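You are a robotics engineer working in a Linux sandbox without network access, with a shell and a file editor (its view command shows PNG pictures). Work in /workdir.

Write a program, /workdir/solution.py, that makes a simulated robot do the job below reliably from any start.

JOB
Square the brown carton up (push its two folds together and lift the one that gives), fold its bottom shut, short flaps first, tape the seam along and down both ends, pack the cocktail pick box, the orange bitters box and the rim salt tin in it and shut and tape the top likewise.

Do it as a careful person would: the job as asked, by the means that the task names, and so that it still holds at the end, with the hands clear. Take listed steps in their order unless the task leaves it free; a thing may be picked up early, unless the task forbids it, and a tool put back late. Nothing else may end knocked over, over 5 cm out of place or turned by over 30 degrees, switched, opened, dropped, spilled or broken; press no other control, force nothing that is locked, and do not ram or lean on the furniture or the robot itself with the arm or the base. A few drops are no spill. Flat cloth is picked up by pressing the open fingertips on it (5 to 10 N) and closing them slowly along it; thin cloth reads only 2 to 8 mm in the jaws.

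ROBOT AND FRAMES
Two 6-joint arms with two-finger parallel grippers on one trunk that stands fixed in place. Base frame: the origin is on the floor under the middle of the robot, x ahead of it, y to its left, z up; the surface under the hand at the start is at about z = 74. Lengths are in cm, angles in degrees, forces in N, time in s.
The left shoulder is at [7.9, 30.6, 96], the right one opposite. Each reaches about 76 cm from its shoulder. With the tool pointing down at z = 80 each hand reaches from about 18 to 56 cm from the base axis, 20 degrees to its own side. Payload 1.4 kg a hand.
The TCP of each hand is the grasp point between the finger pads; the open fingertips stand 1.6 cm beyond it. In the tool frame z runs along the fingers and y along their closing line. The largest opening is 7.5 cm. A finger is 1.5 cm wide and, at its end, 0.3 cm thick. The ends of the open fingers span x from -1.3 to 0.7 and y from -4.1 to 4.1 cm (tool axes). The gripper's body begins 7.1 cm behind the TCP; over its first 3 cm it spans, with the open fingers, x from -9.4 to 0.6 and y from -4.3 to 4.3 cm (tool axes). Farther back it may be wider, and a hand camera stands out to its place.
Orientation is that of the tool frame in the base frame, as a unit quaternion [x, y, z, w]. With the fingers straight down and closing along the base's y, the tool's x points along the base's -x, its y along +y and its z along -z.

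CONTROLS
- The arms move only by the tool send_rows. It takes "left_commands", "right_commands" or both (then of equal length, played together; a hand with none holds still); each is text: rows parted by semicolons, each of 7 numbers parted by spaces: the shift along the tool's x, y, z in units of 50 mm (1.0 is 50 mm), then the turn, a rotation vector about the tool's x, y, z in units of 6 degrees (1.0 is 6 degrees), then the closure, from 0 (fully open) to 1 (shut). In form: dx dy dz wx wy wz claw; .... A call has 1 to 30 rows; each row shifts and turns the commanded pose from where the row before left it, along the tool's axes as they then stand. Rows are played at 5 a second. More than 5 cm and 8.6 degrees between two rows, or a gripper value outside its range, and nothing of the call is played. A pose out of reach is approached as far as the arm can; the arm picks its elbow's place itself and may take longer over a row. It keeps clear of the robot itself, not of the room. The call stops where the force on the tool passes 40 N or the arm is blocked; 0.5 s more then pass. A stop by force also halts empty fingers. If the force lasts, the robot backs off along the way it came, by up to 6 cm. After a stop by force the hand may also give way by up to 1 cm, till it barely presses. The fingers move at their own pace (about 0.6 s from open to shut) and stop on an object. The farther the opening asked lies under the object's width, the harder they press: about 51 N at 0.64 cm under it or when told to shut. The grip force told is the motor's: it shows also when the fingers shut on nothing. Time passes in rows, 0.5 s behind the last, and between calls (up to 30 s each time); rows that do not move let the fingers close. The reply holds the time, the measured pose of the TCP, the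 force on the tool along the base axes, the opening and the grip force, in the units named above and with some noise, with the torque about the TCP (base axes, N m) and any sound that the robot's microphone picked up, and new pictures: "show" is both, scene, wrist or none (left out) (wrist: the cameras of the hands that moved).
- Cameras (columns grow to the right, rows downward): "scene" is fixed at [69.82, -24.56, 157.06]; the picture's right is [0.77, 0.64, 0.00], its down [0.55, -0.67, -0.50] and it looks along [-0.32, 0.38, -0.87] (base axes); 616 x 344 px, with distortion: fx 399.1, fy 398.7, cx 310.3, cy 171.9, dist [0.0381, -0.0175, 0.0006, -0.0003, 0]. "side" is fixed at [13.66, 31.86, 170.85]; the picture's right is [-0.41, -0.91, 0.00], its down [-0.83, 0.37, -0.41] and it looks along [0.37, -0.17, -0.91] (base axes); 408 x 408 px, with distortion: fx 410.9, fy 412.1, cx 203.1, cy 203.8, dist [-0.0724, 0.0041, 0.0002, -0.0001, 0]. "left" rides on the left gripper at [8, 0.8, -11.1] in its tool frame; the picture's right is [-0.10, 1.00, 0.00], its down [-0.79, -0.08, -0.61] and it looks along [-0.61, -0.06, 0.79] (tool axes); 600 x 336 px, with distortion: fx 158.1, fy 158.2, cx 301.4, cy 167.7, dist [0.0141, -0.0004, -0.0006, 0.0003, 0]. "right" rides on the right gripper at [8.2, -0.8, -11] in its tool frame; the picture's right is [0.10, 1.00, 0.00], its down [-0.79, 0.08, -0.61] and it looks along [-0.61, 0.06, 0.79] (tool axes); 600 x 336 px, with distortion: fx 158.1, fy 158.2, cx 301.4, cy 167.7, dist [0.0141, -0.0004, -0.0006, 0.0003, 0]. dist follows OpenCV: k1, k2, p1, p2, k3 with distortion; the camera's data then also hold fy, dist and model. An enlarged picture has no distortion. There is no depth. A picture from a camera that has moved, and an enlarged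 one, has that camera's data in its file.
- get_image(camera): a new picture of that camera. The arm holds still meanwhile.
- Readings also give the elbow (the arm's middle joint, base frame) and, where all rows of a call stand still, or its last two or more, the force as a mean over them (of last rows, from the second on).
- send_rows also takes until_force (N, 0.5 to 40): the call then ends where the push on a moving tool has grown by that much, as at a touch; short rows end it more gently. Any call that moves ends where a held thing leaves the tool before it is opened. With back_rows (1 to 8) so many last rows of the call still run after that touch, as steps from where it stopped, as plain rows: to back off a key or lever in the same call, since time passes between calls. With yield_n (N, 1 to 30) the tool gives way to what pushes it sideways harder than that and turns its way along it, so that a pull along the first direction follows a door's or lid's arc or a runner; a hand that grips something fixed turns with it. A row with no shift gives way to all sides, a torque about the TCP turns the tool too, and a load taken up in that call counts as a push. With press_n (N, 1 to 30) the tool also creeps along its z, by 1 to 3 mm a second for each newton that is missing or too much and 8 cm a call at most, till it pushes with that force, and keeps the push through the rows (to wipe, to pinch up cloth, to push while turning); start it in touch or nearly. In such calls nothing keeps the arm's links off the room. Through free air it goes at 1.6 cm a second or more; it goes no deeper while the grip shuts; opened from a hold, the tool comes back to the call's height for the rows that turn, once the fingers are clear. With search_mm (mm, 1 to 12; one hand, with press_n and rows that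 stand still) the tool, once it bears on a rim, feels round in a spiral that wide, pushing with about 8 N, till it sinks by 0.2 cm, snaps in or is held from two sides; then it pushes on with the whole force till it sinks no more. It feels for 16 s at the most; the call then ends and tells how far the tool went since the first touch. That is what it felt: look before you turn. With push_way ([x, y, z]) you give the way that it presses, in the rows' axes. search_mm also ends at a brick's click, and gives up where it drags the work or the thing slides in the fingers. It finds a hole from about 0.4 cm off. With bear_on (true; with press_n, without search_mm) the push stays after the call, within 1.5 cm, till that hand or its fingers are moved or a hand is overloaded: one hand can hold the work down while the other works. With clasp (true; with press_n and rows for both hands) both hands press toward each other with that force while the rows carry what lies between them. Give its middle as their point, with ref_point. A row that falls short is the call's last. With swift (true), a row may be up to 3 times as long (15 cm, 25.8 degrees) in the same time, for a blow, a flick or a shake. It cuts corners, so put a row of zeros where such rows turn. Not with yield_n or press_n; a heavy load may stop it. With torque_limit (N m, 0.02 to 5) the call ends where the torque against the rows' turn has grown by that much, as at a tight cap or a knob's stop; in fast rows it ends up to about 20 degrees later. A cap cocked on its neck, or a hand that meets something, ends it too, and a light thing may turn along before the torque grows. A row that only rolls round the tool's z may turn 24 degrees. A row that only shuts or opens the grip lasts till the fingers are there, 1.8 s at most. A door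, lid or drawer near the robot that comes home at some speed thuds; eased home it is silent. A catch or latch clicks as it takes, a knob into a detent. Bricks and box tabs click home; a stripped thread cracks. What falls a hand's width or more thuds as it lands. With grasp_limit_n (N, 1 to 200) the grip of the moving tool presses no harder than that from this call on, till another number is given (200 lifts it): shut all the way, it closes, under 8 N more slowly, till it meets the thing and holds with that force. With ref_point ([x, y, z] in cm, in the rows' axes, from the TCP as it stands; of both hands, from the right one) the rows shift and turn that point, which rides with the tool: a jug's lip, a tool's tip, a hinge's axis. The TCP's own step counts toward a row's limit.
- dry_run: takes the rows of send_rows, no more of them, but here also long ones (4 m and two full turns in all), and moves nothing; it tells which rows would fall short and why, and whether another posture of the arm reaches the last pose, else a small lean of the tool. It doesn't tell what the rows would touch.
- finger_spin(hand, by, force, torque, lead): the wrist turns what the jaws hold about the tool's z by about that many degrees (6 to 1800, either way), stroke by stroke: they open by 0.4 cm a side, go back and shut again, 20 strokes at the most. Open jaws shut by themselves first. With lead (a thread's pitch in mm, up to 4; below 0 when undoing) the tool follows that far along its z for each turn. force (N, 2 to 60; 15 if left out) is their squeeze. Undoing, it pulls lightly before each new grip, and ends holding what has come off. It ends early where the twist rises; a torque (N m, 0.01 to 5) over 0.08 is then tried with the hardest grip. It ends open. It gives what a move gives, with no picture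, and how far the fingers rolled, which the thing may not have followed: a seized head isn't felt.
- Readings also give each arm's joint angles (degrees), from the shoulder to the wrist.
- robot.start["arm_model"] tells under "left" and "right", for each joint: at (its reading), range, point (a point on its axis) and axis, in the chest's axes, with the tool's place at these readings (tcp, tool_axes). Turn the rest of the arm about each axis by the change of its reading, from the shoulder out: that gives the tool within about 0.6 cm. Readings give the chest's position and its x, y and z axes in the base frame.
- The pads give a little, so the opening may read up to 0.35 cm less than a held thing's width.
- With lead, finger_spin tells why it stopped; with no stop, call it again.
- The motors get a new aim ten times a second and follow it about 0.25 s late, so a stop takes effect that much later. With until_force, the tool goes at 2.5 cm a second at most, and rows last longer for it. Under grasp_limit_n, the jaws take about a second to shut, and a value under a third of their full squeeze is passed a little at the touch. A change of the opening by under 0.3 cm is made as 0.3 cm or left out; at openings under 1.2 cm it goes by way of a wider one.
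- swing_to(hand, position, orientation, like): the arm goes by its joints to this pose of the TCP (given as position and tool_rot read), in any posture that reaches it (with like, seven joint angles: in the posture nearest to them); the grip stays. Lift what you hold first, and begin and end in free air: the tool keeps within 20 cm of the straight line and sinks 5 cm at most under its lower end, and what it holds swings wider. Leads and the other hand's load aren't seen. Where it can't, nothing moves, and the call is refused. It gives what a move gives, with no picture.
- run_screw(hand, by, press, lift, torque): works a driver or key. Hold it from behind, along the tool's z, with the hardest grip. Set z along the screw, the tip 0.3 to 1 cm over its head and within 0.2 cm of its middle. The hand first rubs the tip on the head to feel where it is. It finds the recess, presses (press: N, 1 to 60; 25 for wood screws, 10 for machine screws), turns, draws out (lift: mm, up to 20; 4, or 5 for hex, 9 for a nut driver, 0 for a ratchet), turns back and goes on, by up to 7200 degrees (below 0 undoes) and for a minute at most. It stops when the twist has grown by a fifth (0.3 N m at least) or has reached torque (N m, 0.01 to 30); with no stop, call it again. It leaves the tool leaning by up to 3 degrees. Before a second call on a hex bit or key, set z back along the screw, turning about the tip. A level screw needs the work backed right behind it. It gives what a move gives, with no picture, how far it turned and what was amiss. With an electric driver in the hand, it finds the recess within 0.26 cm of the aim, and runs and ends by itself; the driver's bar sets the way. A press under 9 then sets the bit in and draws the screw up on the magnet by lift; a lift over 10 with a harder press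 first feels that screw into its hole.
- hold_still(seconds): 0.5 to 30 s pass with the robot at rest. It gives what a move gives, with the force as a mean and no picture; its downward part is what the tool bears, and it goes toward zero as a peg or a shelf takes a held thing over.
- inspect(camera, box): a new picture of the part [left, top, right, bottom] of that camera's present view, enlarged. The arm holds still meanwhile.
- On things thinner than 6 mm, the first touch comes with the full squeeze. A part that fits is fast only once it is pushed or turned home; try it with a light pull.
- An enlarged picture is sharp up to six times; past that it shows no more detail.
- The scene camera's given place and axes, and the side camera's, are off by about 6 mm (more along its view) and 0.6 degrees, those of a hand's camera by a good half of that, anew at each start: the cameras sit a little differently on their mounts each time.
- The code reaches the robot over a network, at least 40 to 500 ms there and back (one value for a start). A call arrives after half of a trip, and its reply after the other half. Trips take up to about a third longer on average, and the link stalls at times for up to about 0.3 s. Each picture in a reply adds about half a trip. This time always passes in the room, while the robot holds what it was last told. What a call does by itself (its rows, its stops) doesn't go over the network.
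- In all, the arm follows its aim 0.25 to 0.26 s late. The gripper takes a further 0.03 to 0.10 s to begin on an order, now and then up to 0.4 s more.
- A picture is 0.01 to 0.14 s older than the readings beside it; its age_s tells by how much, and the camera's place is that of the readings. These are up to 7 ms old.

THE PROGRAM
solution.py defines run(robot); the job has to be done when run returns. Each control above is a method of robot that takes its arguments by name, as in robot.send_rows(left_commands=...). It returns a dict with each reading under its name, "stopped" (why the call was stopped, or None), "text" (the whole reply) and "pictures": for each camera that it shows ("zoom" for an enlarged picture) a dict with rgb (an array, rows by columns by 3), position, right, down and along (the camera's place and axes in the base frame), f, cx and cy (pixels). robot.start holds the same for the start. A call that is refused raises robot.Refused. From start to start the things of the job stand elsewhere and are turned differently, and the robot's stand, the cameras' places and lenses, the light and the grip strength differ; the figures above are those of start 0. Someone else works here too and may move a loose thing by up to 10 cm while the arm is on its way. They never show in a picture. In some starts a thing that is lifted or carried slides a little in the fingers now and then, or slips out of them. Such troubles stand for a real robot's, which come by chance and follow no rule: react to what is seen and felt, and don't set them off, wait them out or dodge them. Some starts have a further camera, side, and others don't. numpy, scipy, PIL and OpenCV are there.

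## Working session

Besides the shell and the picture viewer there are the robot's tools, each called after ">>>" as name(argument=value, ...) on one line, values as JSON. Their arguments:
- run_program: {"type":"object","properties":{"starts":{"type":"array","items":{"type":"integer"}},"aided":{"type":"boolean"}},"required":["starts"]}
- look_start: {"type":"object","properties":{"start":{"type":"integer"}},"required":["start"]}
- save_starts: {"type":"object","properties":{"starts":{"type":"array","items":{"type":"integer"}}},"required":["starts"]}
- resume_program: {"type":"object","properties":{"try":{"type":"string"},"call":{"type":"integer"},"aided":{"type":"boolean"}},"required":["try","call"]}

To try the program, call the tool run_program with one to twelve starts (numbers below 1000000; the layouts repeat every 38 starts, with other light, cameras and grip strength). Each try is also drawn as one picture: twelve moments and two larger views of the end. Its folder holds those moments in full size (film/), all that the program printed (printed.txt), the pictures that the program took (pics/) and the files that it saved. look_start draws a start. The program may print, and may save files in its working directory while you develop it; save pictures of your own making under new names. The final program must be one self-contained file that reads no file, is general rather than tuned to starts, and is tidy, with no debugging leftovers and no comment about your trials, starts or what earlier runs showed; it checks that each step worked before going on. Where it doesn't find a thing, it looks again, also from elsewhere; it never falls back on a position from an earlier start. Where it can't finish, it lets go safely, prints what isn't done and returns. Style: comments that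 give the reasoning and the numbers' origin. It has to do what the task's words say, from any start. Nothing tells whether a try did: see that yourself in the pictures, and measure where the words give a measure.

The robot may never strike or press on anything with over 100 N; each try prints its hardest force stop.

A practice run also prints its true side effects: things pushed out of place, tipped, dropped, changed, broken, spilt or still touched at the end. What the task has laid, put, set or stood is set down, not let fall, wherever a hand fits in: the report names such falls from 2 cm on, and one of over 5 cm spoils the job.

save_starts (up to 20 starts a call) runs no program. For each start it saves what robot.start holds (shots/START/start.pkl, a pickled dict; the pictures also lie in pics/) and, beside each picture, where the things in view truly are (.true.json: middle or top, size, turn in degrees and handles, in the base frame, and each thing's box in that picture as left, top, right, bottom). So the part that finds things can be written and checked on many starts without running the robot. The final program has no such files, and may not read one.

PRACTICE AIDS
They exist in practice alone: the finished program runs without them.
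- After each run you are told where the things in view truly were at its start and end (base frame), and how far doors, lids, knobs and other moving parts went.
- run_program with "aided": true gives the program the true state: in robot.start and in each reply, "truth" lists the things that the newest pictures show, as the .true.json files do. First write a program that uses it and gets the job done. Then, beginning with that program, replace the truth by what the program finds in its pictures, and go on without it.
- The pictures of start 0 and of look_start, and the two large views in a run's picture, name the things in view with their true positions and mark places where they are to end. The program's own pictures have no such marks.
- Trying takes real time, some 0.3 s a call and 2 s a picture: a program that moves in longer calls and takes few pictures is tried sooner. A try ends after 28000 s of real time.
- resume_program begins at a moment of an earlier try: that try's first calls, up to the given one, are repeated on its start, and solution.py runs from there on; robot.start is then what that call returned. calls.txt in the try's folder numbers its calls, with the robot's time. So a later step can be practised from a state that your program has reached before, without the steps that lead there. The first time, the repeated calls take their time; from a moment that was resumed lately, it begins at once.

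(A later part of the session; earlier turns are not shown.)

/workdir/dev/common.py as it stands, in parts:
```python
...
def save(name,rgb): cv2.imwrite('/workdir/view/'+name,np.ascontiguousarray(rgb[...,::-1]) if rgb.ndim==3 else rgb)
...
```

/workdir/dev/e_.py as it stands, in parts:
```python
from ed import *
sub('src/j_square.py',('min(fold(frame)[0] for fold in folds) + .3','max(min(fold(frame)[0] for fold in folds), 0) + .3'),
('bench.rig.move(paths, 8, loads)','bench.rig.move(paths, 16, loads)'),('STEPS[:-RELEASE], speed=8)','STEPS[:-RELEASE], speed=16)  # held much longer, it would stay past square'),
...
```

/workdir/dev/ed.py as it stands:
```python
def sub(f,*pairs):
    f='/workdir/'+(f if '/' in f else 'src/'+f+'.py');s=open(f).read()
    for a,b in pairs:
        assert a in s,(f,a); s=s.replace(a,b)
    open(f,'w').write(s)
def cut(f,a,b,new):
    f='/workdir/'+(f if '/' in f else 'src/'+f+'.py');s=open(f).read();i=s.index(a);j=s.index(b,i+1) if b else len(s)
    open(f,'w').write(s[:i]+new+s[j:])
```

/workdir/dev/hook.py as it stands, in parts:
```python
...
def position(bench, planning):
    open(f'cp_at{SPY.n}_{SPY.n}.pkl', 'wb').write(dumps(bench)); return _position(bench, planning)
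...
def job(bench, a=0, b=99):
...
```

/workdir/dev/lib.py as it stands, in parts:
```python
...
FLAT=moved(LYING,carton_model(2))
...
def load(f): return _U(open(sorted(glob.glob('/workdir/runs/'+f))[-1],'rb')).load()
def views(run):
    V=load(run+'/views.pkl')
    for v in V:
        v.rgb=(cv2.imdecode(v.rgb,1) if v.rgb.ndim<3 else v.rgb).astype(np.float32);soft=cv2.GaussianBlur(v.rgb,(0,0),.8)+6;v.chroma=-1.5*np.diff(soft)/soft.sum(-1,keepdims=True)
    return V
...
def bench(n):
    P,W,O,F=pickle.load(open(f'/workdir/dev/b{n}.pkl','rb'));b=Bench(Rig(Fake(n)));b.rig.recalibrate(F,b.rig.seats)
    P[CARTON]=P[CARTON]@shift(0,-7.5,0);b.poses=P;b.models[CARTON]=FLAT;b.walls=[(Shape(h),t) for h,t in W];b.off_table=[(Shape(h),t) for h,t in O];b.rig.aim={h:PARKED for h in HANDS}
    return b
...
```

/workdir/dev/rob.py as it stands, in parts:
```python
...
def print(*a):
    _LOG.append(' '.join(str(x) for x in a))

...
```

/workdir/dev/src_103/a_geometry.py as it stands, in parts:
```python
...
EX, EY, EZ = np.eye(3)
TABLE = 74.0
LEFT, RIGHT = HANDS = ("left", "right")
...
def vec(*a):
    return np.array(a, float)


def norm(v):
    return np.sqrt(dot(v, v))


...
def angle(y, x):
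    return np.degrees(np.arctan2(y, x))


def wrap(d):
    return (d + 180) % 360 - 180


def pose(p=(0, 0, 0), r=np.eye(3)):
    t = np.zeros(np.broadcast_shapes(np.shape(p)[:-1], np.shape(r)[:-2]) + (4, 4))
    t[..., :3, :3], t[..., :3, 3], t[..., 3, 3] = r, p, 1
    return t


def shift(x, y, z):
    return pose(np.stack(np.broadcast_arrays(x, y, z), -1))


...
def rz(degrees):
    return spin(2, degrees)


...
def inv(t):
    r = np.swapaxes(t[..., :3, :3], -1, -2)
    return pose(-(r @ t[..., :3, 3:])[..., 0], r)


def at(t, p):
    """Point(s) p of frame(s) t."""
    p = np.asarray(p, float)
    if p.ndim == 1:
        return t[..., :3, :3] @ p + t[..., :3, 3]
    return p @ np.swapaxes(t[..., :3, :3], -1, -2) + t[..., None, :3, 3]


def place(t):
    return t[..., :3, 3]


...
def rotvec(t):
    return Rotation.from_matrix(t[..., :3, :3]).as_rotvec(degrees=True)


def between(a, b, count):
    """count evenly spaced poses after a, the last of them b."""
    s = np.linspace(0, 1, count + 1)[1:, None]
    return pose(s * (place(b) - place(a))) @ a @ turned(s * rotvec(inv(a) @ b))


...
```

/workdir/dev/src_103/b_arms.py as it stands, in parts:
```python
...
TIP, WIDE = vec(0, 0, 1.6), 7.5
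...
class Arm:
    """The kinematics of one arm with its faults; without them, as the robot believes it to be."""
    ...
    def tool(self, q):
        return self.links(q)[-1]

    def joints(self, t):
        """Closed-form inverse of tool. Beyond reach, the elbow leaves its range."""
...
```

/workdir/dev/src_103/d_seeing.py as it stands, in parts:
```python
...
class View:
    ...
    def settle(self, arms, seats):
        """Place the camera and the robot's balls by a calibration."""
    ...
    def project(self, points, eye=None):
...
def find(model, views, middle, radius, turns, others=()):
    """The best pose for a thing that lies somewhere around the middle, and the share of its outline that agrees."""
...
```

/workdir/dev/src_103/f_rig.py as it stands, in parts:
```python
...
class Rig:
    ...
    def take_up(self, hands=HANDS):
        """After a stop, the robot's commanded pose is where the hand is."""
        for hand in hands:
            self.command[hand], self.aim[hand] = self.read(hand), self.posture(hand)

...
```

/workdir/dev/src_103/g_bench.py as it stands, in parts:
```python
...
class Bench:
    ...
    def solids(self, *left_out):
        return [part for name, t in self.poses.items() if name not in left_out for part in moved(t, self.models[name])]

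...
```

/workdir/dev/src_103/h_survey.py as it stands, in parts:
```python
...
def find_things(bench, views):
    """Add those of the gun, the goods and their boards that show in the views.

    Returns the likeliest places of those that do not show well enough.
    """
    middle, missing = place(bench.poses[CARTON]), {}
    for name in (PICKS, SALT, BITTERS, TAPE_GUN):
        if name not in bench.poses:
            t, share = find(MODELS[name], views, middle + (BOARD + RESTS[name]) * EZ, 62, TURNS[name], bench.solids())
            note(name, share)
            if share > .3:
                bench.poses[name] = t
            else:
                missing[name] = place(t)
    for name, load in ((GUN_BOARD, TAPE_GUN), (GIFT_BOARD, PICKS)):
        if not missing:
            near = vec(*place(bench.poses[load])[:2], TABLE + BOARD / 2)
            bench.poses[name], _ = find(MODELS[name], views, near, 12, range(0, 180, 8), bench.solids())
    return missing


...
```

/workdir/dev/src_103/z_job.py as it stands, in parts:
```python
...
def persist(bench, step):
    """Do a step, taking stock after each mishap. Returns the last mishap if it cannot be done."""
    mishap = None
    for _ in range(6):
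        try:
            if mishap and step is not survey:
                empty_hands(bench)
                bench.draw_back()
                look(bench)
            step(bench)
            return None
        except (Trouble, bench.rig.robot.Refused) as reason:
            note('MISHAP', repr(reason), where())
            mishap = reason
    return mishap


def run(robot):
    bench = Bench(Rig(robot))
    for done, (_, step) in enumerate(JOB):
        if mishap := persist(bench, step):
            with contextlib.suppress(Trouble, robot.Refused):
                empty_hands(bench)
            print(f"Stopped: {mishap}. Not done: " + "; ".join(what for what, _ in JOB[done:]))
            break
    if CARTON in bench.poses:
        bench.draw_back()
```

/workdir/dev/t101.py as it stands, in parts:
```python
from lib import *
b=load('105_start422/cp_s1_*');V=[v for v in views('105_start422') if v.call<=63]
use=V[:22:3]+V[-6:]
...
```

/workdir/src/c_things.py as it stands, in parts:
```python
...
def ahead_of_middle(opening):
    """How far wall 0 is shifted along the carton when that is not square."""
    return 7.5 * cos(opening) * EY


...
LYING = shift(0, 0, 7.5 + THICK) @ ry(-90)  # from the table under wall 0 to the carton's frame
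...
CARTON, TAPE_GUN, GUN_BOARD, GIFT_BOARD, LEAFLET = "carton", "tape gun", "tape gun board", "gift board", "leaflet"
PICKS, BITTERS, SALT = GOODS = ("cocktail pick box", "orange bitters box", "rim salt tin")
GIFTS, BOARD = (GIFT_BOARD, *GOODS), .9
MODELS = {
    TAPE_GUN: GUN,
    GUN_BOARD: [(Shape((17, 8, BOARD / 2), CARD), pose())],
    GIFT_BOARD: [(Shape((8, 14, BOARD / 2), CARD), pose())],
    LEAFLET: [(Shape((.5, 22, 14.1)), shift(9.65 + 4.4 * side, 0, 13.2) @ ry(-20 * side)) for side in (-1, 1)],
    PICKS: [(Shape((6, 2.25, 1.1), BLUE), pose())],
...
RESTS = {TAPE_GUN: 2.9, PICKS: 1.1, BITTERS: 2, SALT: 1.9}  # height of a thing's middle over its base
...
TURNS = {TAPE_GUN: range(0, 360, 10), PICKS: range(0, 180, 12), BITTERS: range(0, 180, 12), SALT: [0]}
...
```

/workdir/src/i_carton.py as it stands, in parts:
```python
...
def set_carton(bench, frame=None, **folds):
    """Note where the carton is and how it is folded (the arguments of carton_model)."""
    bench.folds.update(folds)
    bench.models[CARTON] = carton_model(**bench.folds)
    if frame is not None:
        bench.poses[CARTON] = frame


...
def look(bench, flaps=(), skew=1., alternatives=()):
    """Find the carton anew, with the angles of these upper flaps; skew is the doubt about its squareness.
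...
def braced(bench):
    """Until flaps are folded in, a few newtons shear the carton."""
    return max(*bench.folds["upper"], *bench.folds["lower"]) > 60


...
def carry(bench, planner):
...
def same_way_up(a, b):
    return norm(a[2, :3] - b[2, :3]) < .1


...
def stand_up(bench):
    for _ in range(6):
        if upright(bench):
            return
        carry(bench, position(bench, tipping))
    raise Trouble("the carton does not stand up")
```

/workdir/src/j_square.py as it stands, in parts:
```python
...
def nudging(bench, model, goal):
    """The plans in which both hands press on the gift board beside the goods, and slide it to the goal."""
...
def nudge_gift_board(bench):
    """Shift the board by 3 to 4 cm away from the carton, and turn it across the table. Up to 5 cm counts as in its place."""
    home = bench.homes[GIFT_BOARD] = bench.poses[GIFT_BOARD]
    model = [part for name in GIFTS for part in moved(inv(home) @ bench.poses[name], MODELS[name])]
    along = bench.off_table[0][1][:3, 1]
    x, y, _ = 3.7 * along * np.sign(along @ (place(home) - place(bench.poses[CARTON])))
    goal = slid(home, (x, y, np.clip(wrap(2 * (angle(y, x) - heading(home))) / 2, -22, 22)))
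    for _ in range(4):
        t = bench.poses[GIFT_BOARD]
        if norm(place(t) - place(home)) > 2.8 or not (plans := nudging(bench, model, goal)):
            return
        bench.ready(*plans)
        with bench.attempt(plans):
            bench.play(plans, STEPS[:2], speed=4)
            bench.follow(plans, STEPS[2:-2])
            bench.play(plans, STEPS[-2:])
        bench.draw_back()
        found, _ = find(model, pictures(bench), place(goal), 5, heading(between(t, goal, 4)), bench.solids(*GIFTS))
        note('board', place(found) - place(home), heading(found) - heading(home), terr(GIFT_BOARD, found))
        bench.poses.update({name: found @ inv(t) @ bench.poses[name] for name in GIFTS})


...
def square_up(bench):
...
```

View /workdir/view/p.png

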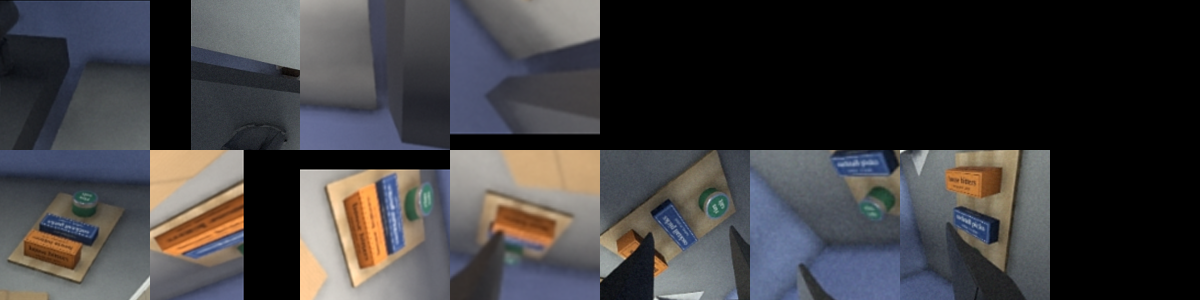

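```bash
cd /workdir/dev; cat > t102.py <<'E'
from lib import *
calls,T=pickle.load(open('/workdir/runs/105_start422/calls.pkl','rb'))
for n,k,r in calls:
    if 49<=n<=54: print(n,k,r['time'],r['left_joint angles'],r['left_position'],r.get('stopped'))
V=[v for v in views('105_start422') if v.call in (50,52,54)]
ims=[]
for v in V:
    print(v.call,place(v.eye),place(v.told),rotvec(inv(v.told)@v.eye),v.project(vec(50.9,31.5,76)),v.stance['left'])
    im=v.rgb.clip(0,255).astype(np.uint8).copy();cv2.circle(im,tuple(np.int32(v.project(vec(50.9,31.5,77))).tolist()),4,(255,0,0),-1);ims.append(im)
from PIL import Image
Image.fromarray(np.hstack(ims[1:])).save('/workdir/view/p.png')
E
python3 t102.py; cat ../src/f_rig.py
```

```text
49 send_rows 93.1 [2.6, 12.9, 0.0, 105.4, 46.6, 105.7, -47.1] [41.59, 36.01, 92.86] None


# ---------------------------------------------------------------- the robot

class Blocked(Trouble):
    """A move was cut short."""


class Rig:
    """The robot, commanded by true postures and by the forces that its hands are to exert."""

    def __init__(self, robot):
        self.robot, self.reply, self.heard = robot, robot.start, ""
        self.arms = {hand: Arm(hand, FAULTS) for hand in HANDS}
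        self.seats = {camera: np.zeros(6) for camera in ("scene", "side") if camera in robot.start["pictures"]}
        self.width = {hand: WIDE for hand in HANDS}
        self.command, self.aim, self.borne = {}, {}, {hand: [] for hand in HANDS}
        self.take_up()
        self.doubtful = set()

    def read(self, hand):
        """The motors' angles."""
        turn = Rotation.from_quat(self.reply[hand + "_tool_rot"]).as_matrix()
        return Arm(hand).joints(pose(self.reply[hand + "_position"], turn))

    def posture(self, hand):
        return self.read(hand) + self.arms[hand].misreading(self.read(hand))

    def tool(self, hand):
        return self.arms[hand].tool(self.posture(hand))

    def opening(self, hand):
        return self.reply[hand + "_width"]

    def force(self, hand):
        return vec(*self.reply[hand + "_ft_force"])

    def take_up(self, hands=HANDS):
        """After a stop, the robot's commanded pose is where the hand is."""
        for hand in hands:
            self.command[hand], self.aim[hand] = self.read(hand), self.posture(hand)

    def mend_command(self, hand):
        """A hand that rests off its aim in free air shows that a stop has left its command elsewhere."""
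        miss = inv(self.arms[hand].tool(self.aim[hand])) @ self.tool(hand)
        if norm(place(miss)) < .4 and norm(rotvec(miss)) < 3:
            self.doubtful.discard(hand)
        if hand in self.doubtful:
            note('mend', hand, place(miss), rotvec(miss))
            self.command[hand] = self.command[hand] + self.posture(hand) - self.aim[hand]
            self.move({hand: [self.aim[hand]]})

    def recalibrate(self, faults, seats):
        self.arms, self.seats = {hand: Arm(hand, faults[hand]) for hand in HANDS}, seats
        self.aim = {hand: self.posture(hand) for hand in HANDS}

    def view(self, camera, reply=None):
        picture = (reply or self.robot.get_image(camera=camera))["pictures"][camera]
        stance = {hand: (self.read(hand), self.opening(hand)) for hand in HANDS}
        return View(camera, picture, stance).settle(self.arms, self.seats)

    def move(self, paths, speed=8., loads=None, widths=None, rest=1, **options):
        """Take the hands through their postures in step, at up to speed cm/s, then rest for some rows.

        loads gives a hand's (point on the tool, force) pairs, and widths its opening; forces and
        openings may differ from posture to posture. The soft joints are led by what they will give.
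        """
        orders = {}
        for hand, q in paths.items():
            arm, q = self.arms[hand], np.array(q)
            torques = arm.torques(q, [(6, *load) for load in (loads or {}).get(hand, []) + self.borne[hand]])
            motors = np.clip(q - arm.misreading(q) + torques * (SOFTNESS + arm.flex), LOW + 1, HIGH - 1)
            order = np.column_stack([motors, np.zeros(len(q)) + (widths or {}).get(hand, self.width[hand])])
            orders[hand] = np.vstack([order] + rest * [order[-1]])
        self.drive(orders, speed, options)
        self.aim.update({hand: np.array(q[-1]) for hand, q in paths.items()})

    def drive(self, orders, speed, options):
        """Play tables of the motors' angles and the jaws' opening."""
        orders = paced({hand: np.vstack([[*self.command[hand], self.width[hand]], order]) for hand, order in orders.items()}, speed)
        for hand, order in orders.items():
            self.command[hand], self.width[hand] = order[-1, :6], order[-1, 6]
        for done in range(0, max(map(len, orders.values())) - 1, 30):
            text = {hand + "_commands": ";".join(" ".join(f"{v:.6f}" for v in row) for row in rows_of(hand, order[done:done + 31]))
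                    for hand, order in orders.items()}
            if reason := self.send(**text, **options):
                self.take_up(orders)
                if "left the tool" in reason and not any(self.borne[hand] for hand in orders if f"{hand} hand" in reason):
                    # Card that merely slides between the fingers counts as lost, too.
                    done += int(re.search(r"\d+|$", reason)[0] or 1)
                    self.drive({hand: order[done:] for hand, order in orders.items()}, speed, options)
                    return
                self.doubtful.update(orders)
                raise Blocked(reason)

    def send(self, **arguments):
        """Returns why the call was cut short, if it was."""
        try:
            self.reply = self.robot.send_rows(**arguments)
        except self.robot.Refused as refusal:
            return str(refusal)
        self.heard += str(self.reply.get("heard", ""))
        return " ".join(str(value) for key, value in self.reply.items() if value and (key == "stopped" or "out of reach" in key))


def rows_of(hand, order):
    tools = Arm(hand).tool(order[:, :6])
    steps = inv(tools[:-1]) @ tools[1:]
    return np.column_stack([place(steps) / 5, rotvec(steps) / 6, np.clip(1 - order[1:, 6] / WIDE, 0, 1)])


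def paced(orders, speed):
    """The orders, cut into rows of a fifth of a second at that speed, none longer than the robot allows (5 cm, 8.6 degrees)."""
    effort = 0
    for hand, order in orders.items():
        # A degree at the shoulder moves the hand by about 0.6 cm, one at the wrist by about 0.3 cm.
        swing = norm(np.diff(order, axis=0) * (.6, .6, .45, .35, .35, .3, 0))
        effort = np.maximum(effort, np.maximum(swing, 5 * norm(rows_of(hand, order)[:, :3])))
    counts = np.ceil(effort * 5 / speed + 1e-6)
    times = np.concatenate([[0]] + [k + np.arange(1, n + 1) / n for k, n in enumerate(counts)])
    while True:
        cut = {hand: np.column_stack([np.interp(times, range(len(order)), column) for column in order.T]) for hand, order in orders.items()}
        rows = np.array([rows_of(*item) for item in cut.items()])
        long = np.flatnonzero(((norm(rows[..., :3]) > .98) | (norm(rows[..., 3:6]) > 1.4)).any(0))
        if not len(long):
            return cut
        times = np.insert(times, long + 1, (times[long] + times[long + 1]) / 2)Traceback (most recent call last):
  File "/workdir/dev/t102.py", line 4, in <module>
    if 49<=n<=54: print(n,k,r['time'],r['left_joint angles'],r['left_position'],r.get('stopped'))
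                            ~^^^^^^^^
KeyError: 'time'
```

View /workdir/view/p.png

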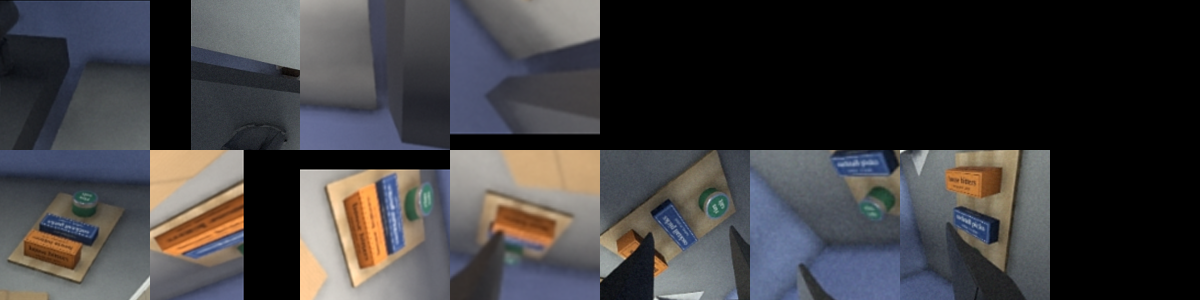

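```bash
cd /workdir/dev; sed -i "s/if 49<=n<=54:/if 49<=n<=54 and 'time' in r:/" t102.py; python3 t102.py; sed -n 1,75p ../src/b_arms.py
```

```text
49 send_rows 93.1 [2.6, 12.9, 0.0, 105.4, 46.6, 105.7, -47.1] [41.59, 36.01, 92.86] None
51 send_rows 97.2 [-40.0, -72.1, 0.0, 126.1, 82.8, 43.8, 17.0] [16.16, 21.69, 107.41] None
53 send_rows 100.6 [-29.0, -24.5, 0.0, 162.9, -9.0, 38.4, 55.2] [32.41, 27.15, 94.32] None
50 [ 32.52  39.19 103.06] [ 33.64  39.66 103.54] [-3.66  6.53 -2.79] [281.63 144.89] (array([ -2.55,  12.93, 105.35,  46.67,  15.64,  47.08]), 7.5)
52 [ -0.08  18.02 109.03] [  2.62  19.24 108.34] [ 2.49  5.8  -5.91] [353.34 122.4 ] (array([-140.14,  -45.39,  128.67,  140.13,   46.13,  162.79]), 7.5)
54 [18.23 25.53 98.48] [19.18 25.3  97.68] [-1.46 -1.58 -2.89] [363.77 148.06] (array([ 28.91, -24.7 , 162.96,  -9.02, -51.46, -55.38]), 7.5)


# ---------------------------------------------------------------- the arms
# Link lengths and ranges are those of robot.start["arm_model"]. The joints are: azimuth,
# shoulder, elbow, wrist pitch, wrist swing and roll. A posture q holds their true angles.

MOUNT = {LEFT: vec(6, 30, 96), RIGHT: vec(6, -30, 96)}
LOW = vec(-148, -88, 25, -88, -88, -118)
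HIGH = vec(148, 118, 175, 88, 88, 118)
LINKS = [(shift(0, 0, 0), 2, 1), (shift(2, 0, 0), 1, 1), (shift(0, 0, 26.4), 1, 1),
         (shift(-6, 0, 24.5), 1, 1), (shift(0, 0, 7.4), 0, -1), (shift(0, 0, 0), 2, 1)]
TOOL = shift(4.4, 0, 16.63)
TIP, WIDE = vec(0, 0, 1.6), 7.5
WEIGHTS = [(1, (0, 0, 13), 12.7), (2, (-6, 0, 12), 9.8), (3, (-3, 0, 5), 7.8), (5, (0, 0, 6), 8.8)]
SOFTNESS = np.degrees(1 / vec(260, 260, 260, 12, 12, 10))  # degrees that a motor gives per N m

# What the motors' readings leave out, as usual value and spread: the joints' zeros, their
# flex per N m, the arm's seat on the trunk and the camera's on the hand.
FAULTS, FAULT_SPREADS = np.array(
    [(0, 1), (0, 1), (0, 1), (0, 3), (0, 2), (0, 5)]
    + [(.03, .001), (.035, .03), (.02, .03), (.45, .25), (.9, .3), (.5, .001)]
    + [(0, .6), (0, .4), (-.35, .3), (0, .5), (-1.2, .5), (0, .001)]
    + [(0, .3)] * 3 + [(0, .35)] * 3).T


class Arm:
    """The kinematics of one arm with its faults; without them, as the robot believes it to be."""

    def __init__(self, hand, faults=0 * FAULTS):
        self.hand, self.faults = hand, faults
        self.zeros, self.flex, seat, camera = np.split(faults, (6, 12, 18))
        self.base, self.camera_seat = pose(MOUNT[hand]) @ nudge(seat), nudge(camera)

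    def links(self, q):
        """The frames of the six links and the tool."""
        t, frames = self.base, []
        for i, (step, axis, sign) in enumerate(LINKS):
            t = t @ step @ spin(axis, sign * q[..., i])
            frames.append(t)
        return frames + [t @ TOOL]

    def tool(self, q):
        return self.links(q)[-1]

    def joints(self, t):
        """Closed-form inverse of tool. Beyond reach, the elbow leaves its range."""
        t = inv(self.base) @ t
        x, z, wrist = t[..., :3, 0], t[..., :3, 2], at(t, -place(TOOL))
        azimuth = angle(wrist[..., 1], wrist[..., 0])
        out = np.stack([cos(azimuth), sin(azimuth), 0 * azimuth], -1)
        pitch = wrap(angle(dot(z, out), z[..., 2]) - 130) + 130
        swing = np.degrees(np.arcsin(np.clip(dot(z, np.cross(EZ, out)), -1, 1)))
        unrolled = cos(pitch)[..., None] * out - sin(pitch)[..., None] * EZ
        roll = angle(dot(np.cross(unrolled, x), z), dot(unrolled, x))
        r, h = dot(wrist, out) - 2 - 7.4 * sin(pitch), wrist[..., 2] - 7.4 * cos(pitch)
        upper, fore = 26.4, np.hypot(6, 24.5)
        c = (r * r + h * h - upper ** 2 - fore ** 2) / (2 * upper * fore)
        bend = np.degrees(np.arccos(np.clip(c, -1, 1)))
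        shoulder = angle(r, h) - angle(fore * sin(bend), upper + fore * cos(bend))
        elbow = bend + angle(6, 24.5)
        return np.stack([azimuth, shoulder, elbow - 200 * np.maximum(c - 1, 0),
                         pitch - shoulder - elbow, swing, roll], -1)

    def leeway(self, q):
        """Degrees to the nearest end of a joint's range."""
        return np.minimum(q - self.zeros - LOW, HIGH + self.zeros - q).min(-1)

    def torques(self, q, loads):
        """The joints' torques for exerting these (link, point on it, force) loads."""
        frames, torque = self.links(q), 0 * q
        axes = np.stack([sign * f[..., :3, axis] for f, (_, axis, sign) in zip(frames, LINKS)], -2)
        pivots = np.stack([place(f) for f in frames[:6]], -2)
        for link, point, force in loads:
            lever = at(frames[link], point)[..., None, :] - pivots
            torque = torque + dot(axes, np.cross(lever, force[..., None, :])) / 100 * (np.arange(6) <= link)
```

View /workdir/view/p.png

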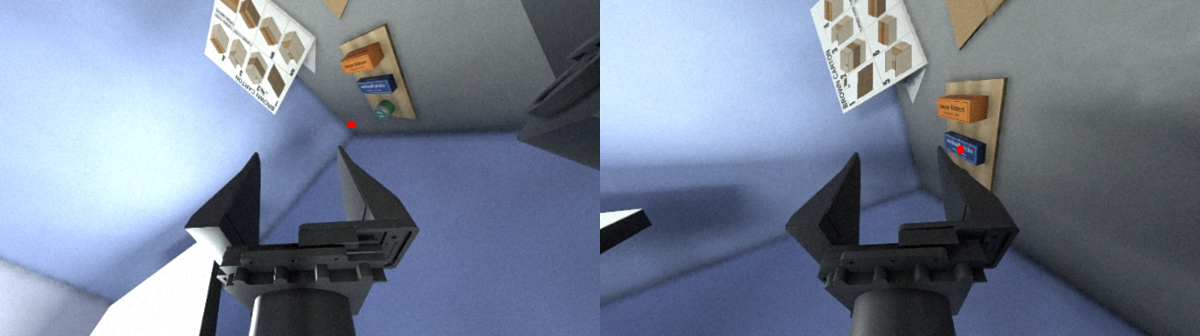

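```bash
cd /workdir/dev; sed -n '/def lag/,$p' ../src/g_bench.py; cat > t103.py <<'E'
from lib import *
for run,a,b in (('105_start415',66,78),('103_start301',65,93),('102_start237',65,92)):
    calls,T=pickle.load(open(f'/workdir/runs/{run}/calls.pkl','rb'));print(run)
    for n,k,r in calls:
        if a<=n<=b and 'time' in r:
            tips=[at(pose(r[h+'_position'],Rotation.from_quat(r[h+'_tool_rot']).as_matrix()),TIP).round(1) for h in HANDS]
            B=[(t['centre'][:2],t['yaw']) for t in r.get('truth',[]) if t['name']=='gift board']
            print(n,*tips,vec(*r['left_ft_force']).round(),vec(*r['right_ft_force']).round(),*B)
E
python3 t103.py | sed 's/\. / /g;s/  */ /g'
```

```text
    def lag(self, plan, step):
        """The way from the hand's working point to where the plan has it at that step."""
        return at(plan.frames[step] @ plan.tools[step], plan.stroke.touch) - at(self.rig.tool(plan.hand), plan.stroke.touch)

    def stand_by(self, hand, plan=None):
        """Draw the arm back, out of the plan's way, with its camera toward the carton as far as may be."""
        toward = angle(*(place(self.poses[CARTON]) - MOUNT[hand])[1::-1])
        lean, turn = choices((0, 25, 45), np.arange(0, 130, 10) * (1 if hand == LEFT else -1))
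        q = PARKED + np.outer(toward - PARKED[0] + turn, (1, 0, 0, 0, 0, 0)) + np.outer(lean, (0, 1, -.5, 0, 0, 0))
        q = q[self.rig.arms[hand].leeway(q) > 5]
        body, room = self.body(hand), self.room(hand)(q).min(1)
        if plan:
            room = np.minimum(room, gap_between(body.balls(q)[:, None], body.radii, plan.balls, plan.radii).min(1) / 2)
        self.go(hand, q[np.minimum(room, 3.5).argmax()])

    def draw_back(self):
        for hand in 2 * HANDS:  # either may be in the other's way
            with contextlib.suppress(Trouble):
                self.stand_by(hand)

    def back_out(self, hands):
        """Withdraw the hands along their fingers; together, or one would shove what is between them."""
        paths = {}
        for hand in hands:
            arm, body = self.rig.arms[hand], self.body(hand)
            q = arm.joints(self.rig.tool(hand) @ shift(0, 0, -np.arange(9.)))
            free = np.cumprod((arm.leeway(q[1:]) > 0) & (own_gap(body, body.balls(q[1:])) > 0))
            paths[hand] = q[np.cumsum(free)]
        with contextlib.suppress(Blocked):
            self.grip({hand: 5 for hand in hands if hand not in self.held and .2 < self.rig.width[hand] < 5})
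            self.rig.move(paths, 5)

    def snagged(self, plans):
        self.snags += [plan.tools[0, :3, :3] for plan in plans]

    @contextlib.contextmanager
    def attempt(self, plans):
        """For moves whose outcome is looked at afterward: if one is cut short, the hands draw back."""
        try:
            yield
        except Blocked as reason:
            note('BLOCKED', reason, ctruth())
            self.snagged(plans)
            self.back_out([plan.hand for plan in plans])
            self.draw_back()

    def clear_way(self, plan):
        other = self.body(OTHER[plan.hand])
        if gap_between(plan.balls, plan.radii, other.balls(self.rig.aim[other.arm.hand]), other.radii).min() < 5:
            self.stand_by(other.arm.hand, plan)

    def ready(self, *plans):
        """Bring the hands to the beginnings of their plans, and an idle hand out of the way."""
        self.grip({plan.hand: plan.stroke.widths[0] for plan in plans if plan.stroke.widths[0] < self.rig.width[plan.hand]})
        self.clear_way(plans[0])
        for plan in plans:
            self.go(plan.hand, self.postures(plan)[0])
        self.grip({plan.hand: plan.stroke.widths[0] for plan in plans})

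    def play(self, plans, part=STEPS[1:], speed=5., **options):
        """Play that part of the plans' steps."""
        self.rig.move({plan.hand: self.postures(plan)[part] for plan in plans}, speed,
                      {plan.hand: [(plan.stroke.touch, plan.forces()[part])] for plan in plans},
                      {plan.hand: plan.stroke.widths[part] for plan in plans}, **options)

    def follow(self, plans, part):
        """Play the steps one by one against an unknown resistance. The wrists give 1 cm to about 2.5 N.

        Returns how far a hand was off its way at the most.
        """
        plans, most = [copy.copy(plan) for plan in plans], 0
        for step in np.arange(len(plans[0].tools))[part]:
            self.play(plans, [step], rest=0)
            note('follow', step, *[vec(norm(self.lag(plan, step)), norm(plan.extra_force)) for plan in plans], ctruth())
            for plan in plans:
                lag = self.lag(plan, step)
                plan.extra_force, most = plan.extra_force + 2 * lag, max(most, norm(lag))
                if norm(plan.extra_force) > 14:
                    raise Blocked(f"the {plan.hand} hand is held back")
        return most
105_start415
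66 [ 30.2 26.3 103.4] [ 30.5 -33.6 103.2] [ 1 -1 1.] [ 1 -1 1.] ([44.8, 3.0], 16.0)
67 [34.8 13.1 80.8] [ 30.5 -33.6 103.2] [-0 -0 1.] [ 1 -1 2.] ([44.8, 3.0], 16.0)
68 [34.8 13.1 80.8] [ 41.9 -10.7 80.9] [-0 0 2.] [-1 -0 1.] ([44.8, 3.0], 16.0)
69 [33 13.9 74.6] [ 41.6 -11.1 74.9] [-5 0 24.] [ 3 -1 12.] ([44.8, 3.0], 16.0)
70 [33 13.8 74.5] [ 41.8 -11.1 74.8] [-6 2 22.] [-6 -1 11.] ([44.8, 2.9], 16.0)
71 [34.4 11.7 74.9] [46.2 -9.6 75 ] [-2 1 2.] [-5 -2 9.] ([47.0, 4.6], 25.0)
72 [34.4 11.5 74.8] [46.8 -9.2 74.9] [-2 1 1.] [-5 -2 9.] ([47.2, 4.9], 26.0)
73 [34.2 11.6 74.8] [48.5 -8.2 75 ] [-1 2 1.] [ 3 1 10.] ([47.9, 5.9], 30.0)
74 [34.3 11.1 74.8] [50 -7.7 75 ] [0 1 1.] [-6 -3 8.] ([48.5, 6.6], 33.0)
75 [34.3 11.2 74.8] [50 -7.7 75 ] [-0 -0 1.] [2 0 9.] ([48.5, 6.6], 33.0)
76 [34.2 11.2 80.5] [50.1 -8 80.4] [-0 -0 -1.] [ 1 0 -1.] ([48.5, 6.6], 33.0)
77 [ 12.4 6.4 103.3] [50.1 -8 80.4] [ 0 0 -1.] [ 1 1 -1.] ([48.5, 6.6], 33.0)
78 [ 12.4 6.4 103.3] [ 29.1 -21.2 103.2] [ 0 0 -1.] [ 1 -0 1.]
103_start301
65 [ 30.4 26 103.4] [ 30.5 -33.4 103.2] [-1 -0 -0.] [ 1 -0 0.] ([44.8, 3.0], 16.0)
66 [48 17 80.9] [ 30.5 -33.4 103.2] [-1 0 1.] [-0 -1 0.] ([44.8, 3.0], 16.0)
67 [48 17.1 80.9] [ 41.6 -10.4 80.8] [-1 0 0.] [-3 -0 0.] ([44.8, 3.0], 16.0)
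68 [46.6 17.8 74.8] [ 41 -11.3 74.9] [-1 4 19.] [-1 -6 20.] ([44.8, 3.0], 16.0)
69 [46.6 17.9 74.8] [ 41.1 -11.3 74.9] [-0 2 16.] [-3 -7 19.] ([44.8, 3.0], 16.0)
70 [47 18.7 74.9] [46.6 -9.4 75.1] [-3 1 6.] [-4 -1 6.] ([46.6, 3.6], 22.0)
71 [46.8 18.8 75 ] [47 -9 75.1] [3 0 3.] [-5 -3 10.] ([46.6, 3.6], 22.0)
72 [44.5 19.6 74.2] [47.7 -8.3 75.1] [ 2 0 -0.] [-5 -3 8.] ([46.6, 3.7], 22.0)
73 [45.5 19.6 75 ] [50.1 -7.3 75.1] [ 2 -0 -2.] [-4 -1 6.] ([47.1, 4.1], 24.0)
74 [45.4 19.6 75 ] [50.2 -7.3 75.1] [ 2 -0 -1.] [3 0 8.] ([47.1, 4.1], 24.0)
75 [45.2 19.8 80.6] [49.9 -7.9 80.5] [ 0 1 -1.] [ 0 0 -1.] ([47.1, 4.0], 24.0)
76 [ 12.5 6 103.4] [49.9 -7.9 80.5] [ 0 -0 0.] [ 0 -0 -1.] ([47.1, 4.0], 24.0)
77 [ 12.5 6 103.4] [ 29.1 -21.1 103.1] [ 1 -1 0.] [1 0 2.] ([47.1, 4.0], 24.0)
82 [35.8 12.8 80.7] [ 29.1 -21.1 103.1] [-2 1 1.] [2 0 2.] ([47.1, 4.0], 24.0)
83 [35.9 12.8 80.7] [46.1 -9.6 80.9] [-2 1 0.] [0 0 0.] ([47.1, 4.0], 24.0)
84 [34.5 12.8 74.6] [ 45.7 -10.4 75 ] [-5 0 16.] [-1 -3 16.] ([47.1, 4.0], 24.0)
85 [34.5 12.8 74.6] [ 45.7 -10.4 74.9] [-2 0 12.] [-3 -6 18.] ([47.1, 4.0], 24.0)
86 [34.7 12.5 74.7] [47.6 -9.1 75.1] [-0 1 6.] [-5 -3 11.] ([47.7, 4.9], 28.0)
87 [35.2 11.5 74.7] [48.8 -8.2 75.2] [-2 1 2.] [-5 -3 8.] ([48.1, 5.5], 30.0)
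88 [35.1 11 74.7] [49 -7.9 75.1] [-0 2 1.] [-5 -4 9.] ([48.1, 5.5], 30.0)
89 [34.2 11.3 74.5] [49.6 -7.4 75.2] [0 1 1.] [-5 -2 8.] ([48.2, 5.6], 31.0)
90 [34.3 11.3 74.6] [49.7 -7.3 75.2] [-1 1 1.] [-1 -2 8.] ([48.2, 5.6], 31.0)
91 [34.3 11.3 80.5] [49.9 -7.8 80.7] [-1 0 -1.] [ 5 2 -0.] ([48.2, 5.6], 31.0)
92 [ 12.6 6.1 103.4] [49.9 -7.8 80.7] [-0 -1 -1.] [ 3 1 -0.] ([48.2, 5.6], 31.0)
93 [ 12.6 6.1 103.4] [ 29.1 -21.2 103.2] [-1 0 -1.] [0 0 1.]
102_start237
65 [ 29.4 26.9 102.8] [ 29.6 -33.2 102.9] [ 1 -0 0.] [-1 0 0.]
66 [37.1 5.9 80.8] [ 29.6 -33.2 102.9] [-2 2 0.] [ 0 -0 0.] ([48.9, -1.6], 33.0)
67 [37.1 5.8 80.8] [ 50.4 -15.5 81 ] [-2 2 0.] [-2 -1 0.] ([48.9, -1.6], 33.0)
68 [36.2 5.8 74.7] [ 49.2 -15.6 74.8] [-1 -1 11.] [-1 1 11.] ([48.9, -1.6], 33.0)
69 [36.2 5.8 74.7] [ 49.3 -15.5 74.8] [-3 0 9.] [-4 1 17.] ([48.9, -1.6], 33.0)
70 [37.9 5.6 74.8] [ 54 -13.5 74.9] [-3 2 5.] [-4 -1 4.] ([51.3, 0.0], 41.0)
71 [38.1 5.7 74.8] [ 54.1 -13.3 74.9] [-4 2 6.] [-4 -2 8.] ([51.3, 0.0], 41.0)
72 [38.6 5.8 74.8] [ 54.1 -13.3 74.8] [-2 1 2.] [-6 -2 10.] ([51.3, 0.0], 41.0)
73 [39.1 5.7 74.9] [ 56.8 -11.8 75 ] [-2 2 2.] [-5 -2 4.] ([52.4, 0.8], 45.0)
74 [39.1 5.8 74.9] [ 56.8 -11.8 74.9] [-2 1 2.] [-0 -1 4.] ([52.4, 0.8], 45.0)
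75 [38.8 5.8 80.7] [ 56.2 -12.1 80.5] [ 0 -1 -1.] [ 0 -0 -1.] ([52.4, 0.8], 45.0)
76 [ 16.9 9.1 103 ] [ 56.2 -12 80.5] [ 1 -1 0.] [ 1 -0 -1.] ([52.4, 0.8], 45.0)
77 [ 16.9 9.1 103 ] [ 27.3 -18.5 102.9] [ 0 -1 1.] [1 1 1.] ([52.4, 0.8], 45.0)
82 [39.5 5.4 80.7] [ 27.3 -18.5 102.9] [-3 2 -0.] [ 2 -0 1.] ([52.4, 0.8], 45.0)
83 [39.5 5.4 80.7] [ 56.7 -12.5 80.9] [-2 2 1.] [-2 -1 1.] ([52.4, 0.8], 45.0)
84 [38.1 5.8 74.5] [ 55.4 -12.6 74.7] [-2 -1 15.] [ 0 3 17.] ([52.4, 0.8], 45.0)
85 [38.1 5.9 74.5] [ 55.4 -12.6 74.7] [-2 -2 15.] [-5 -1 14.] ([52.4, 0.8], 45.0)
86 [38.7 5.7 74.6] [ 56.1 -12.4 74.8] [-3 1 6.] [-5 0 13.] ([52.9, 0.9], 45.0)
87 [39.5 5.2 74.7] [ 56.6 -12.2 74.9] [ 1 -1 0.] [-5 -2 6.] ([53.2, 0.9], 46.0)
88 [39.5 5.2 74.7] [ 56.6 -12.2 74.9] [ 2 -2 2.] [1 2 8.] ([53.2, 0.9], 46.0)
89 [39.2 5.6 74.7] [ 56.5 -12 74.9] [ 2 -2 2.] [1 0 8.] ([53.2, 0.9], 46.0)
90 [38.8 5.9 74.7] [ 56.5 -12 74.9] [ 1 -1 1.] [2 0 9.] ([53.2, 1.0], 46.0)
91 [38.8 5.9 80.5] [ 56.3 -12.1 80.5] [ 1 0 -1.] [ 4 3 -0.] ([53.2, 0.9], 46.0)
92 [ 16.9 9 103.1] [ 56.3 -12.1 80.5] [ 1 -1 1.] [ 4 1 -1.] ([53.2, 0.9], 46.0)
```

```bash
cd /workdir/dev; cat > e_tmp.py <<'E'
from ed import *
sub('b_arms',('''    def joints(self, t):
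        """Closed-form inverse of tool. Beyond reach, the elbow leaves its range."""''','''    def joints(self, t, facing=None):
        """Closed-form inverse of tool. Beyond reach, the elbow leaves its range.

        The wrist is taken to be in front of the shoulder, unless it is known which way the arm is facing.
        """'''),
('''        azimuth = angle(wrist[..., 1], wrist[..., 0])
''','''        azimuth = angle(wrist[..., 1], wrist[..., 0])
        if facing is not None and abs(wrap(azimuth - facing)) > 5:
            azimuth = np.float64(facing)
'''))
sub('f_rig',('''        return Arm(hand).joints(pose(self.reply[hand + "_position"], turn))''',
'''        facing = self.reply[hand + "_joint angles"][0] * (-1 if hand == LEFT else 1)  # the left arm is read as a mirror image
        return Arm(hand).joints(pose(self.reply[hand + "_position"], turn), facing)'''))
sub('h_survey',('''    Returns the likeliest places of those that do not show well enough.
    """
    middle, missing = place(bench.poses[CARTON]), {}
    for name in (PICKS, SALT, BITTERS, TAPE_GUN):
        if name not in bench.poses:
            t, share = find(MODELS[name], views, middle + (BOARD + RESTS[name]) * EZ, 62, TURNS[name], bench.solids())
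''','''    The goods share a board. The blue box is sought only between the other two, since a glimpse of the blue wall
    may look like it. Returns the likeliest places of the things that do not show well enough.
    """
    missing = {}
    for name in (BITTERS, SALT, PICKS, TAPE_GUN):
        if name not in bench.poses and not (name == PICKS and missing):
            beside = [place(bench.poses[other]) for other in GOODS if other in bench.poses and name in GOODS]
            (x, y, _), radius = (np.mean(beside, 0), 26 // len(beside)) if beside else (place(bench.poses[CARTON]), 62)
            t, share = find(MODELS[name], views, vec(x, y, TABLE + BOARD + RESTS[name]), radius, TURNS[name], bench.solids())
'''))
sub('j_square',('''    """Shift the board by 3 to 4 cm away from the carton, and turn it across the table. Up to 5 cm counts as in its place."""''',
'''    """Shift the board by 3 to 4 cm away from the carton, and turn it across the table. Up to 5 cm counts as in its place.

    If one hand slips, the board goes farther than meant. So each pass takes it only half of the way that is left.
    """'''),
('x, y, _ = 3.7 * along','x, y, _ = 4 * along'),(' / 2, -22, 22)))',' / 2, -16, 16)))'),
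('''    for _ in range(4):
        t = bench.poses[GIFT_BOARD]
        if norm(place(t) - place(home)) > 2.8 or not (plans := nudging(bench, model, goal)):''','''    for _ in range(6):
        t = bench.poses[GIFT_BOARD]
        if norm(place(t) - place(home)) > 3.1 or not (plans := nudging(bench, model, between(t, goal, 2)[0])):'''))
sub('i_carton',('''            return
        carry(bench, position(bench, tipping))''','''            return
        if not braced(bench) and same_way_up(bench.poses[CARTON], LYING) and bench.folds["opening"] < 68:
            square_up(bench)  # each pinch that slips shears it back a little
        carry(bench, position(bench, tipping))'''))
sub('z_job',('''        except (Trouble, bench.rig.robot.Refused) as reason:
''','''        except Exception as reason:  # also a state that no planner foresees has to end with the hands empty and clear
'''),('''            with contextlib.suppress(Trouble, robot.Refused):''','''            with contextlib.suppress(Exception):'''))
E
python3 e_tmp.py; cat > t104.py <<'E'
from lib import *
import sys
# facing convention + find_things on saved surveys
seen=set();worst=0
for d in sorted(glob.glob('/workdir/runs/*/cp_s0_0.pkl'))[::-1]:
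    run=d.split('/')[-2];n=int(run.split('start')[1])
    if n in seen or int(run[:3])<86 or not glob.glob(f'/workdir/runs/{run}/cp_s1_*') or not glob.glob(f'/workdir/runs/{run}/views.pkl'): continue
    seen.add(n)
    calls,T=pickle.load(open(f'/workdir/runs/{run}/calls.pkl','rb'))
    dev=[abs(wrap(Arm(h).joints(pose(r[h+'_position'],Rotation.from_quat(r[h+'_tool_rot']).as_matrix()))[0]-r[h+'_joint angles'][0]*(-1 if h==LEFT else 1))) for _,k,r in calls if 'time' in r for h in HANDS]
    dev=np.array(dev)
    b=load(run+'/cp_s1_*');end=int(glob.glob(f'/workdir/runs/{run}/cp_s1_*')[0][:-4].split('_')[-1])
    V=[v for v in load(run+'/views.pkl') if v.call<=end and not (v.camera in HANDS and v.call<7)]
    for v in V:
        v.rgb=cv2.imdecode(v.rgb,1).astype(np.float32);soft=cv2.GaussianBlur(v.rgb,(0,0),.8)+6;v.chroma=-1.5*np.diff(soft)/soft.sum(-1,keepdims=True);v.settle(b.rig.arms,b.rig.seats)
    P=dict(b.poses);b.poses={CARTON:P[CARTON]@inv(LYING),LEAFLET:P[LEAFLET]};b.models[CARTON]=FLAT
    S=[];globals()['note']=lambda *a:S.append(a[1])
    import lib;lib.note=note
    m=find_things(b,V[:22:3]+V[22:28])
    print(run[4:].replace('start',''),(dev>5).sum(),'%.1f'%dev[dev<5].max(),np.int32(np.array(S)*100),list(m),'%.1f'%max(norm(place(b.poses[k])-place(P[k])) for k in b.poses),end=' | ',flush=True)
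E
timeout 560 python3 t104.py
```

```text
425 0 0.1 [73 64 75 70] [] 7.8 | 422 1 0.2 [49  9 74] ['rim salt tin'] 7.8 | 415 0 0.1 [69 62 81 77] [] 7.8 | 339 0 0.1 [75 59 77 65] [] 7.8 | 301 0 0.2 [86 67 83 72] [] 7.8 | 275 0 0.2 [73 60 82 74] [] 7.8 | 237 0 0.2 [63 57 67 78] [] 7.8 | 263 1 0.2 [73 68 83 63] [] 7.8 | 258 0 0.1 [66 65 68 75] [] 7.8 | 257 0 0.2 [60 41 62 66] [] 7.8 | 255 0 0.2 [66 67 77 70] [] 7.8 | 244 0 0.2 [63 64 77 70] [] 7.8 | 240 0 0.1 [76 68 71 73] [] 7.8 | 233 0 0.3 [53 58 75 70] [] 7.8 | 232 0 0.2 [67 54 61 71] [] 7.8 | 230 0 0.2 [66 60 69 76] [] 7.8 | 229 0 0.1 [68 61 84 70] [] 7.8 | 228 0 0.2 [65 66 76 72] [] 7.8 | 227 0 0.2 [75 70 83 74] [] 7.8 | 226 1 0.2 [52 51 63 74] [] 7.8 | 224 0 0.1 [70 62 68 72] [] 7.8 | 223 0 0.4 [58 48 63 74] [] 7.8 | 222 0 0.1 [68 62 72 79] [] 7.8 | 221 0 0.2 [74 64 87 72] [] 7.8 | 219 0 0.1 [63 62 66 71] [] 7.8 | 218 0 0.2 [58 61 67 68] [] 7.8 | 217 0 0.1 [68 64 73 76] [] 7.8 | 216 0 0.2 [66 53 74 66] [] 7.8 | 193 0 0.2 [68 79 77 74] [] 7.8 | 175 0 0.1 [69 66 66 79] [] 7.8 | 173 0 0.2 [74 53 65 69] [] 7.8 | 172 0 0.2 [71 62 78 71] [] 7.8 | 170 0 0.2 [64 68 86 75] [] 7.8 | 169 1 0.2 [60 54 64 67] [] 7.8 | 167 0 0.2 [74 67 73 72] [] 7.8 | 166 0 0.1 [69 60 70 71] [] 7.8 | 165 1 0.2 [70 60 66 72] [] 7.8 | 160 0 0.8 [67 44 53 78] [] 7.8 | 158 2 0.4 [59 59 78 73] [] 7.8 | 163 1 0.1 [57 52 67 72] [] 7.8 | 162 0 0.2 [70 54 63 75] [] 7.8 | 159 0 0.2 [72 70 80 67] [] 7.8 | 157 2 0.2 [54 56 78 69] [] 7.8 | 156 0 0.2 [70 61 73 74] [] 7.8 | 153 0 0.2 [71 61 85 78] [] 7.8 | 152 0 0.5 [58 58 64 79] [] 7.8 | 142 0 0.2 [63 59 66 68] [] 7.8 | 139 0 0.1 [62 50 64 74] [] 7.8 | 126 0 0.2 [59 61 67 74] [] 7.8 | 151 1 0.1 [61 56 74 70] [] 7.8 | 144 0 0.2 [65 69 65 65] [] 7.8 | 143 0 0.2 [72 72 78 79] [] 7.8 | 138 0 0.3 [49 60 66 74] [] 7.8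 | 136 0 0.1 [69 76 85 78] [] 7.8 | 133 0 0.1 [66 75 83 71] [] 7.8 | 130 0 0.2 [60 67 74 77] [] 7.8 | 117 0 0.1 [70 66 78 71] [] 7.8 | 116 0 0.2 [73 46 74 77] [] 7.8 | 
```

```bash
cd /workdir/dev; cat > x5.py <<'E'
def main(bench):
    rig = bench.rig; rig.reply = SPY.start; rig.take_up(); rig.doubtful.update(HANDS)
    rig.width = {h: 0. for h in HANDS}
    set_carton(bench, shift(35.2, 13.8, 74) @ rz(20) @ LYING @ pose(-ahead_of_middle(60)), opening=60)
    look(bench, skew=5)
    job(bench, b=3)
E
./B x5.py 105_start425 s2
```

```text
/workdir/runs/105_start425/cp_s2_102.pkl
```

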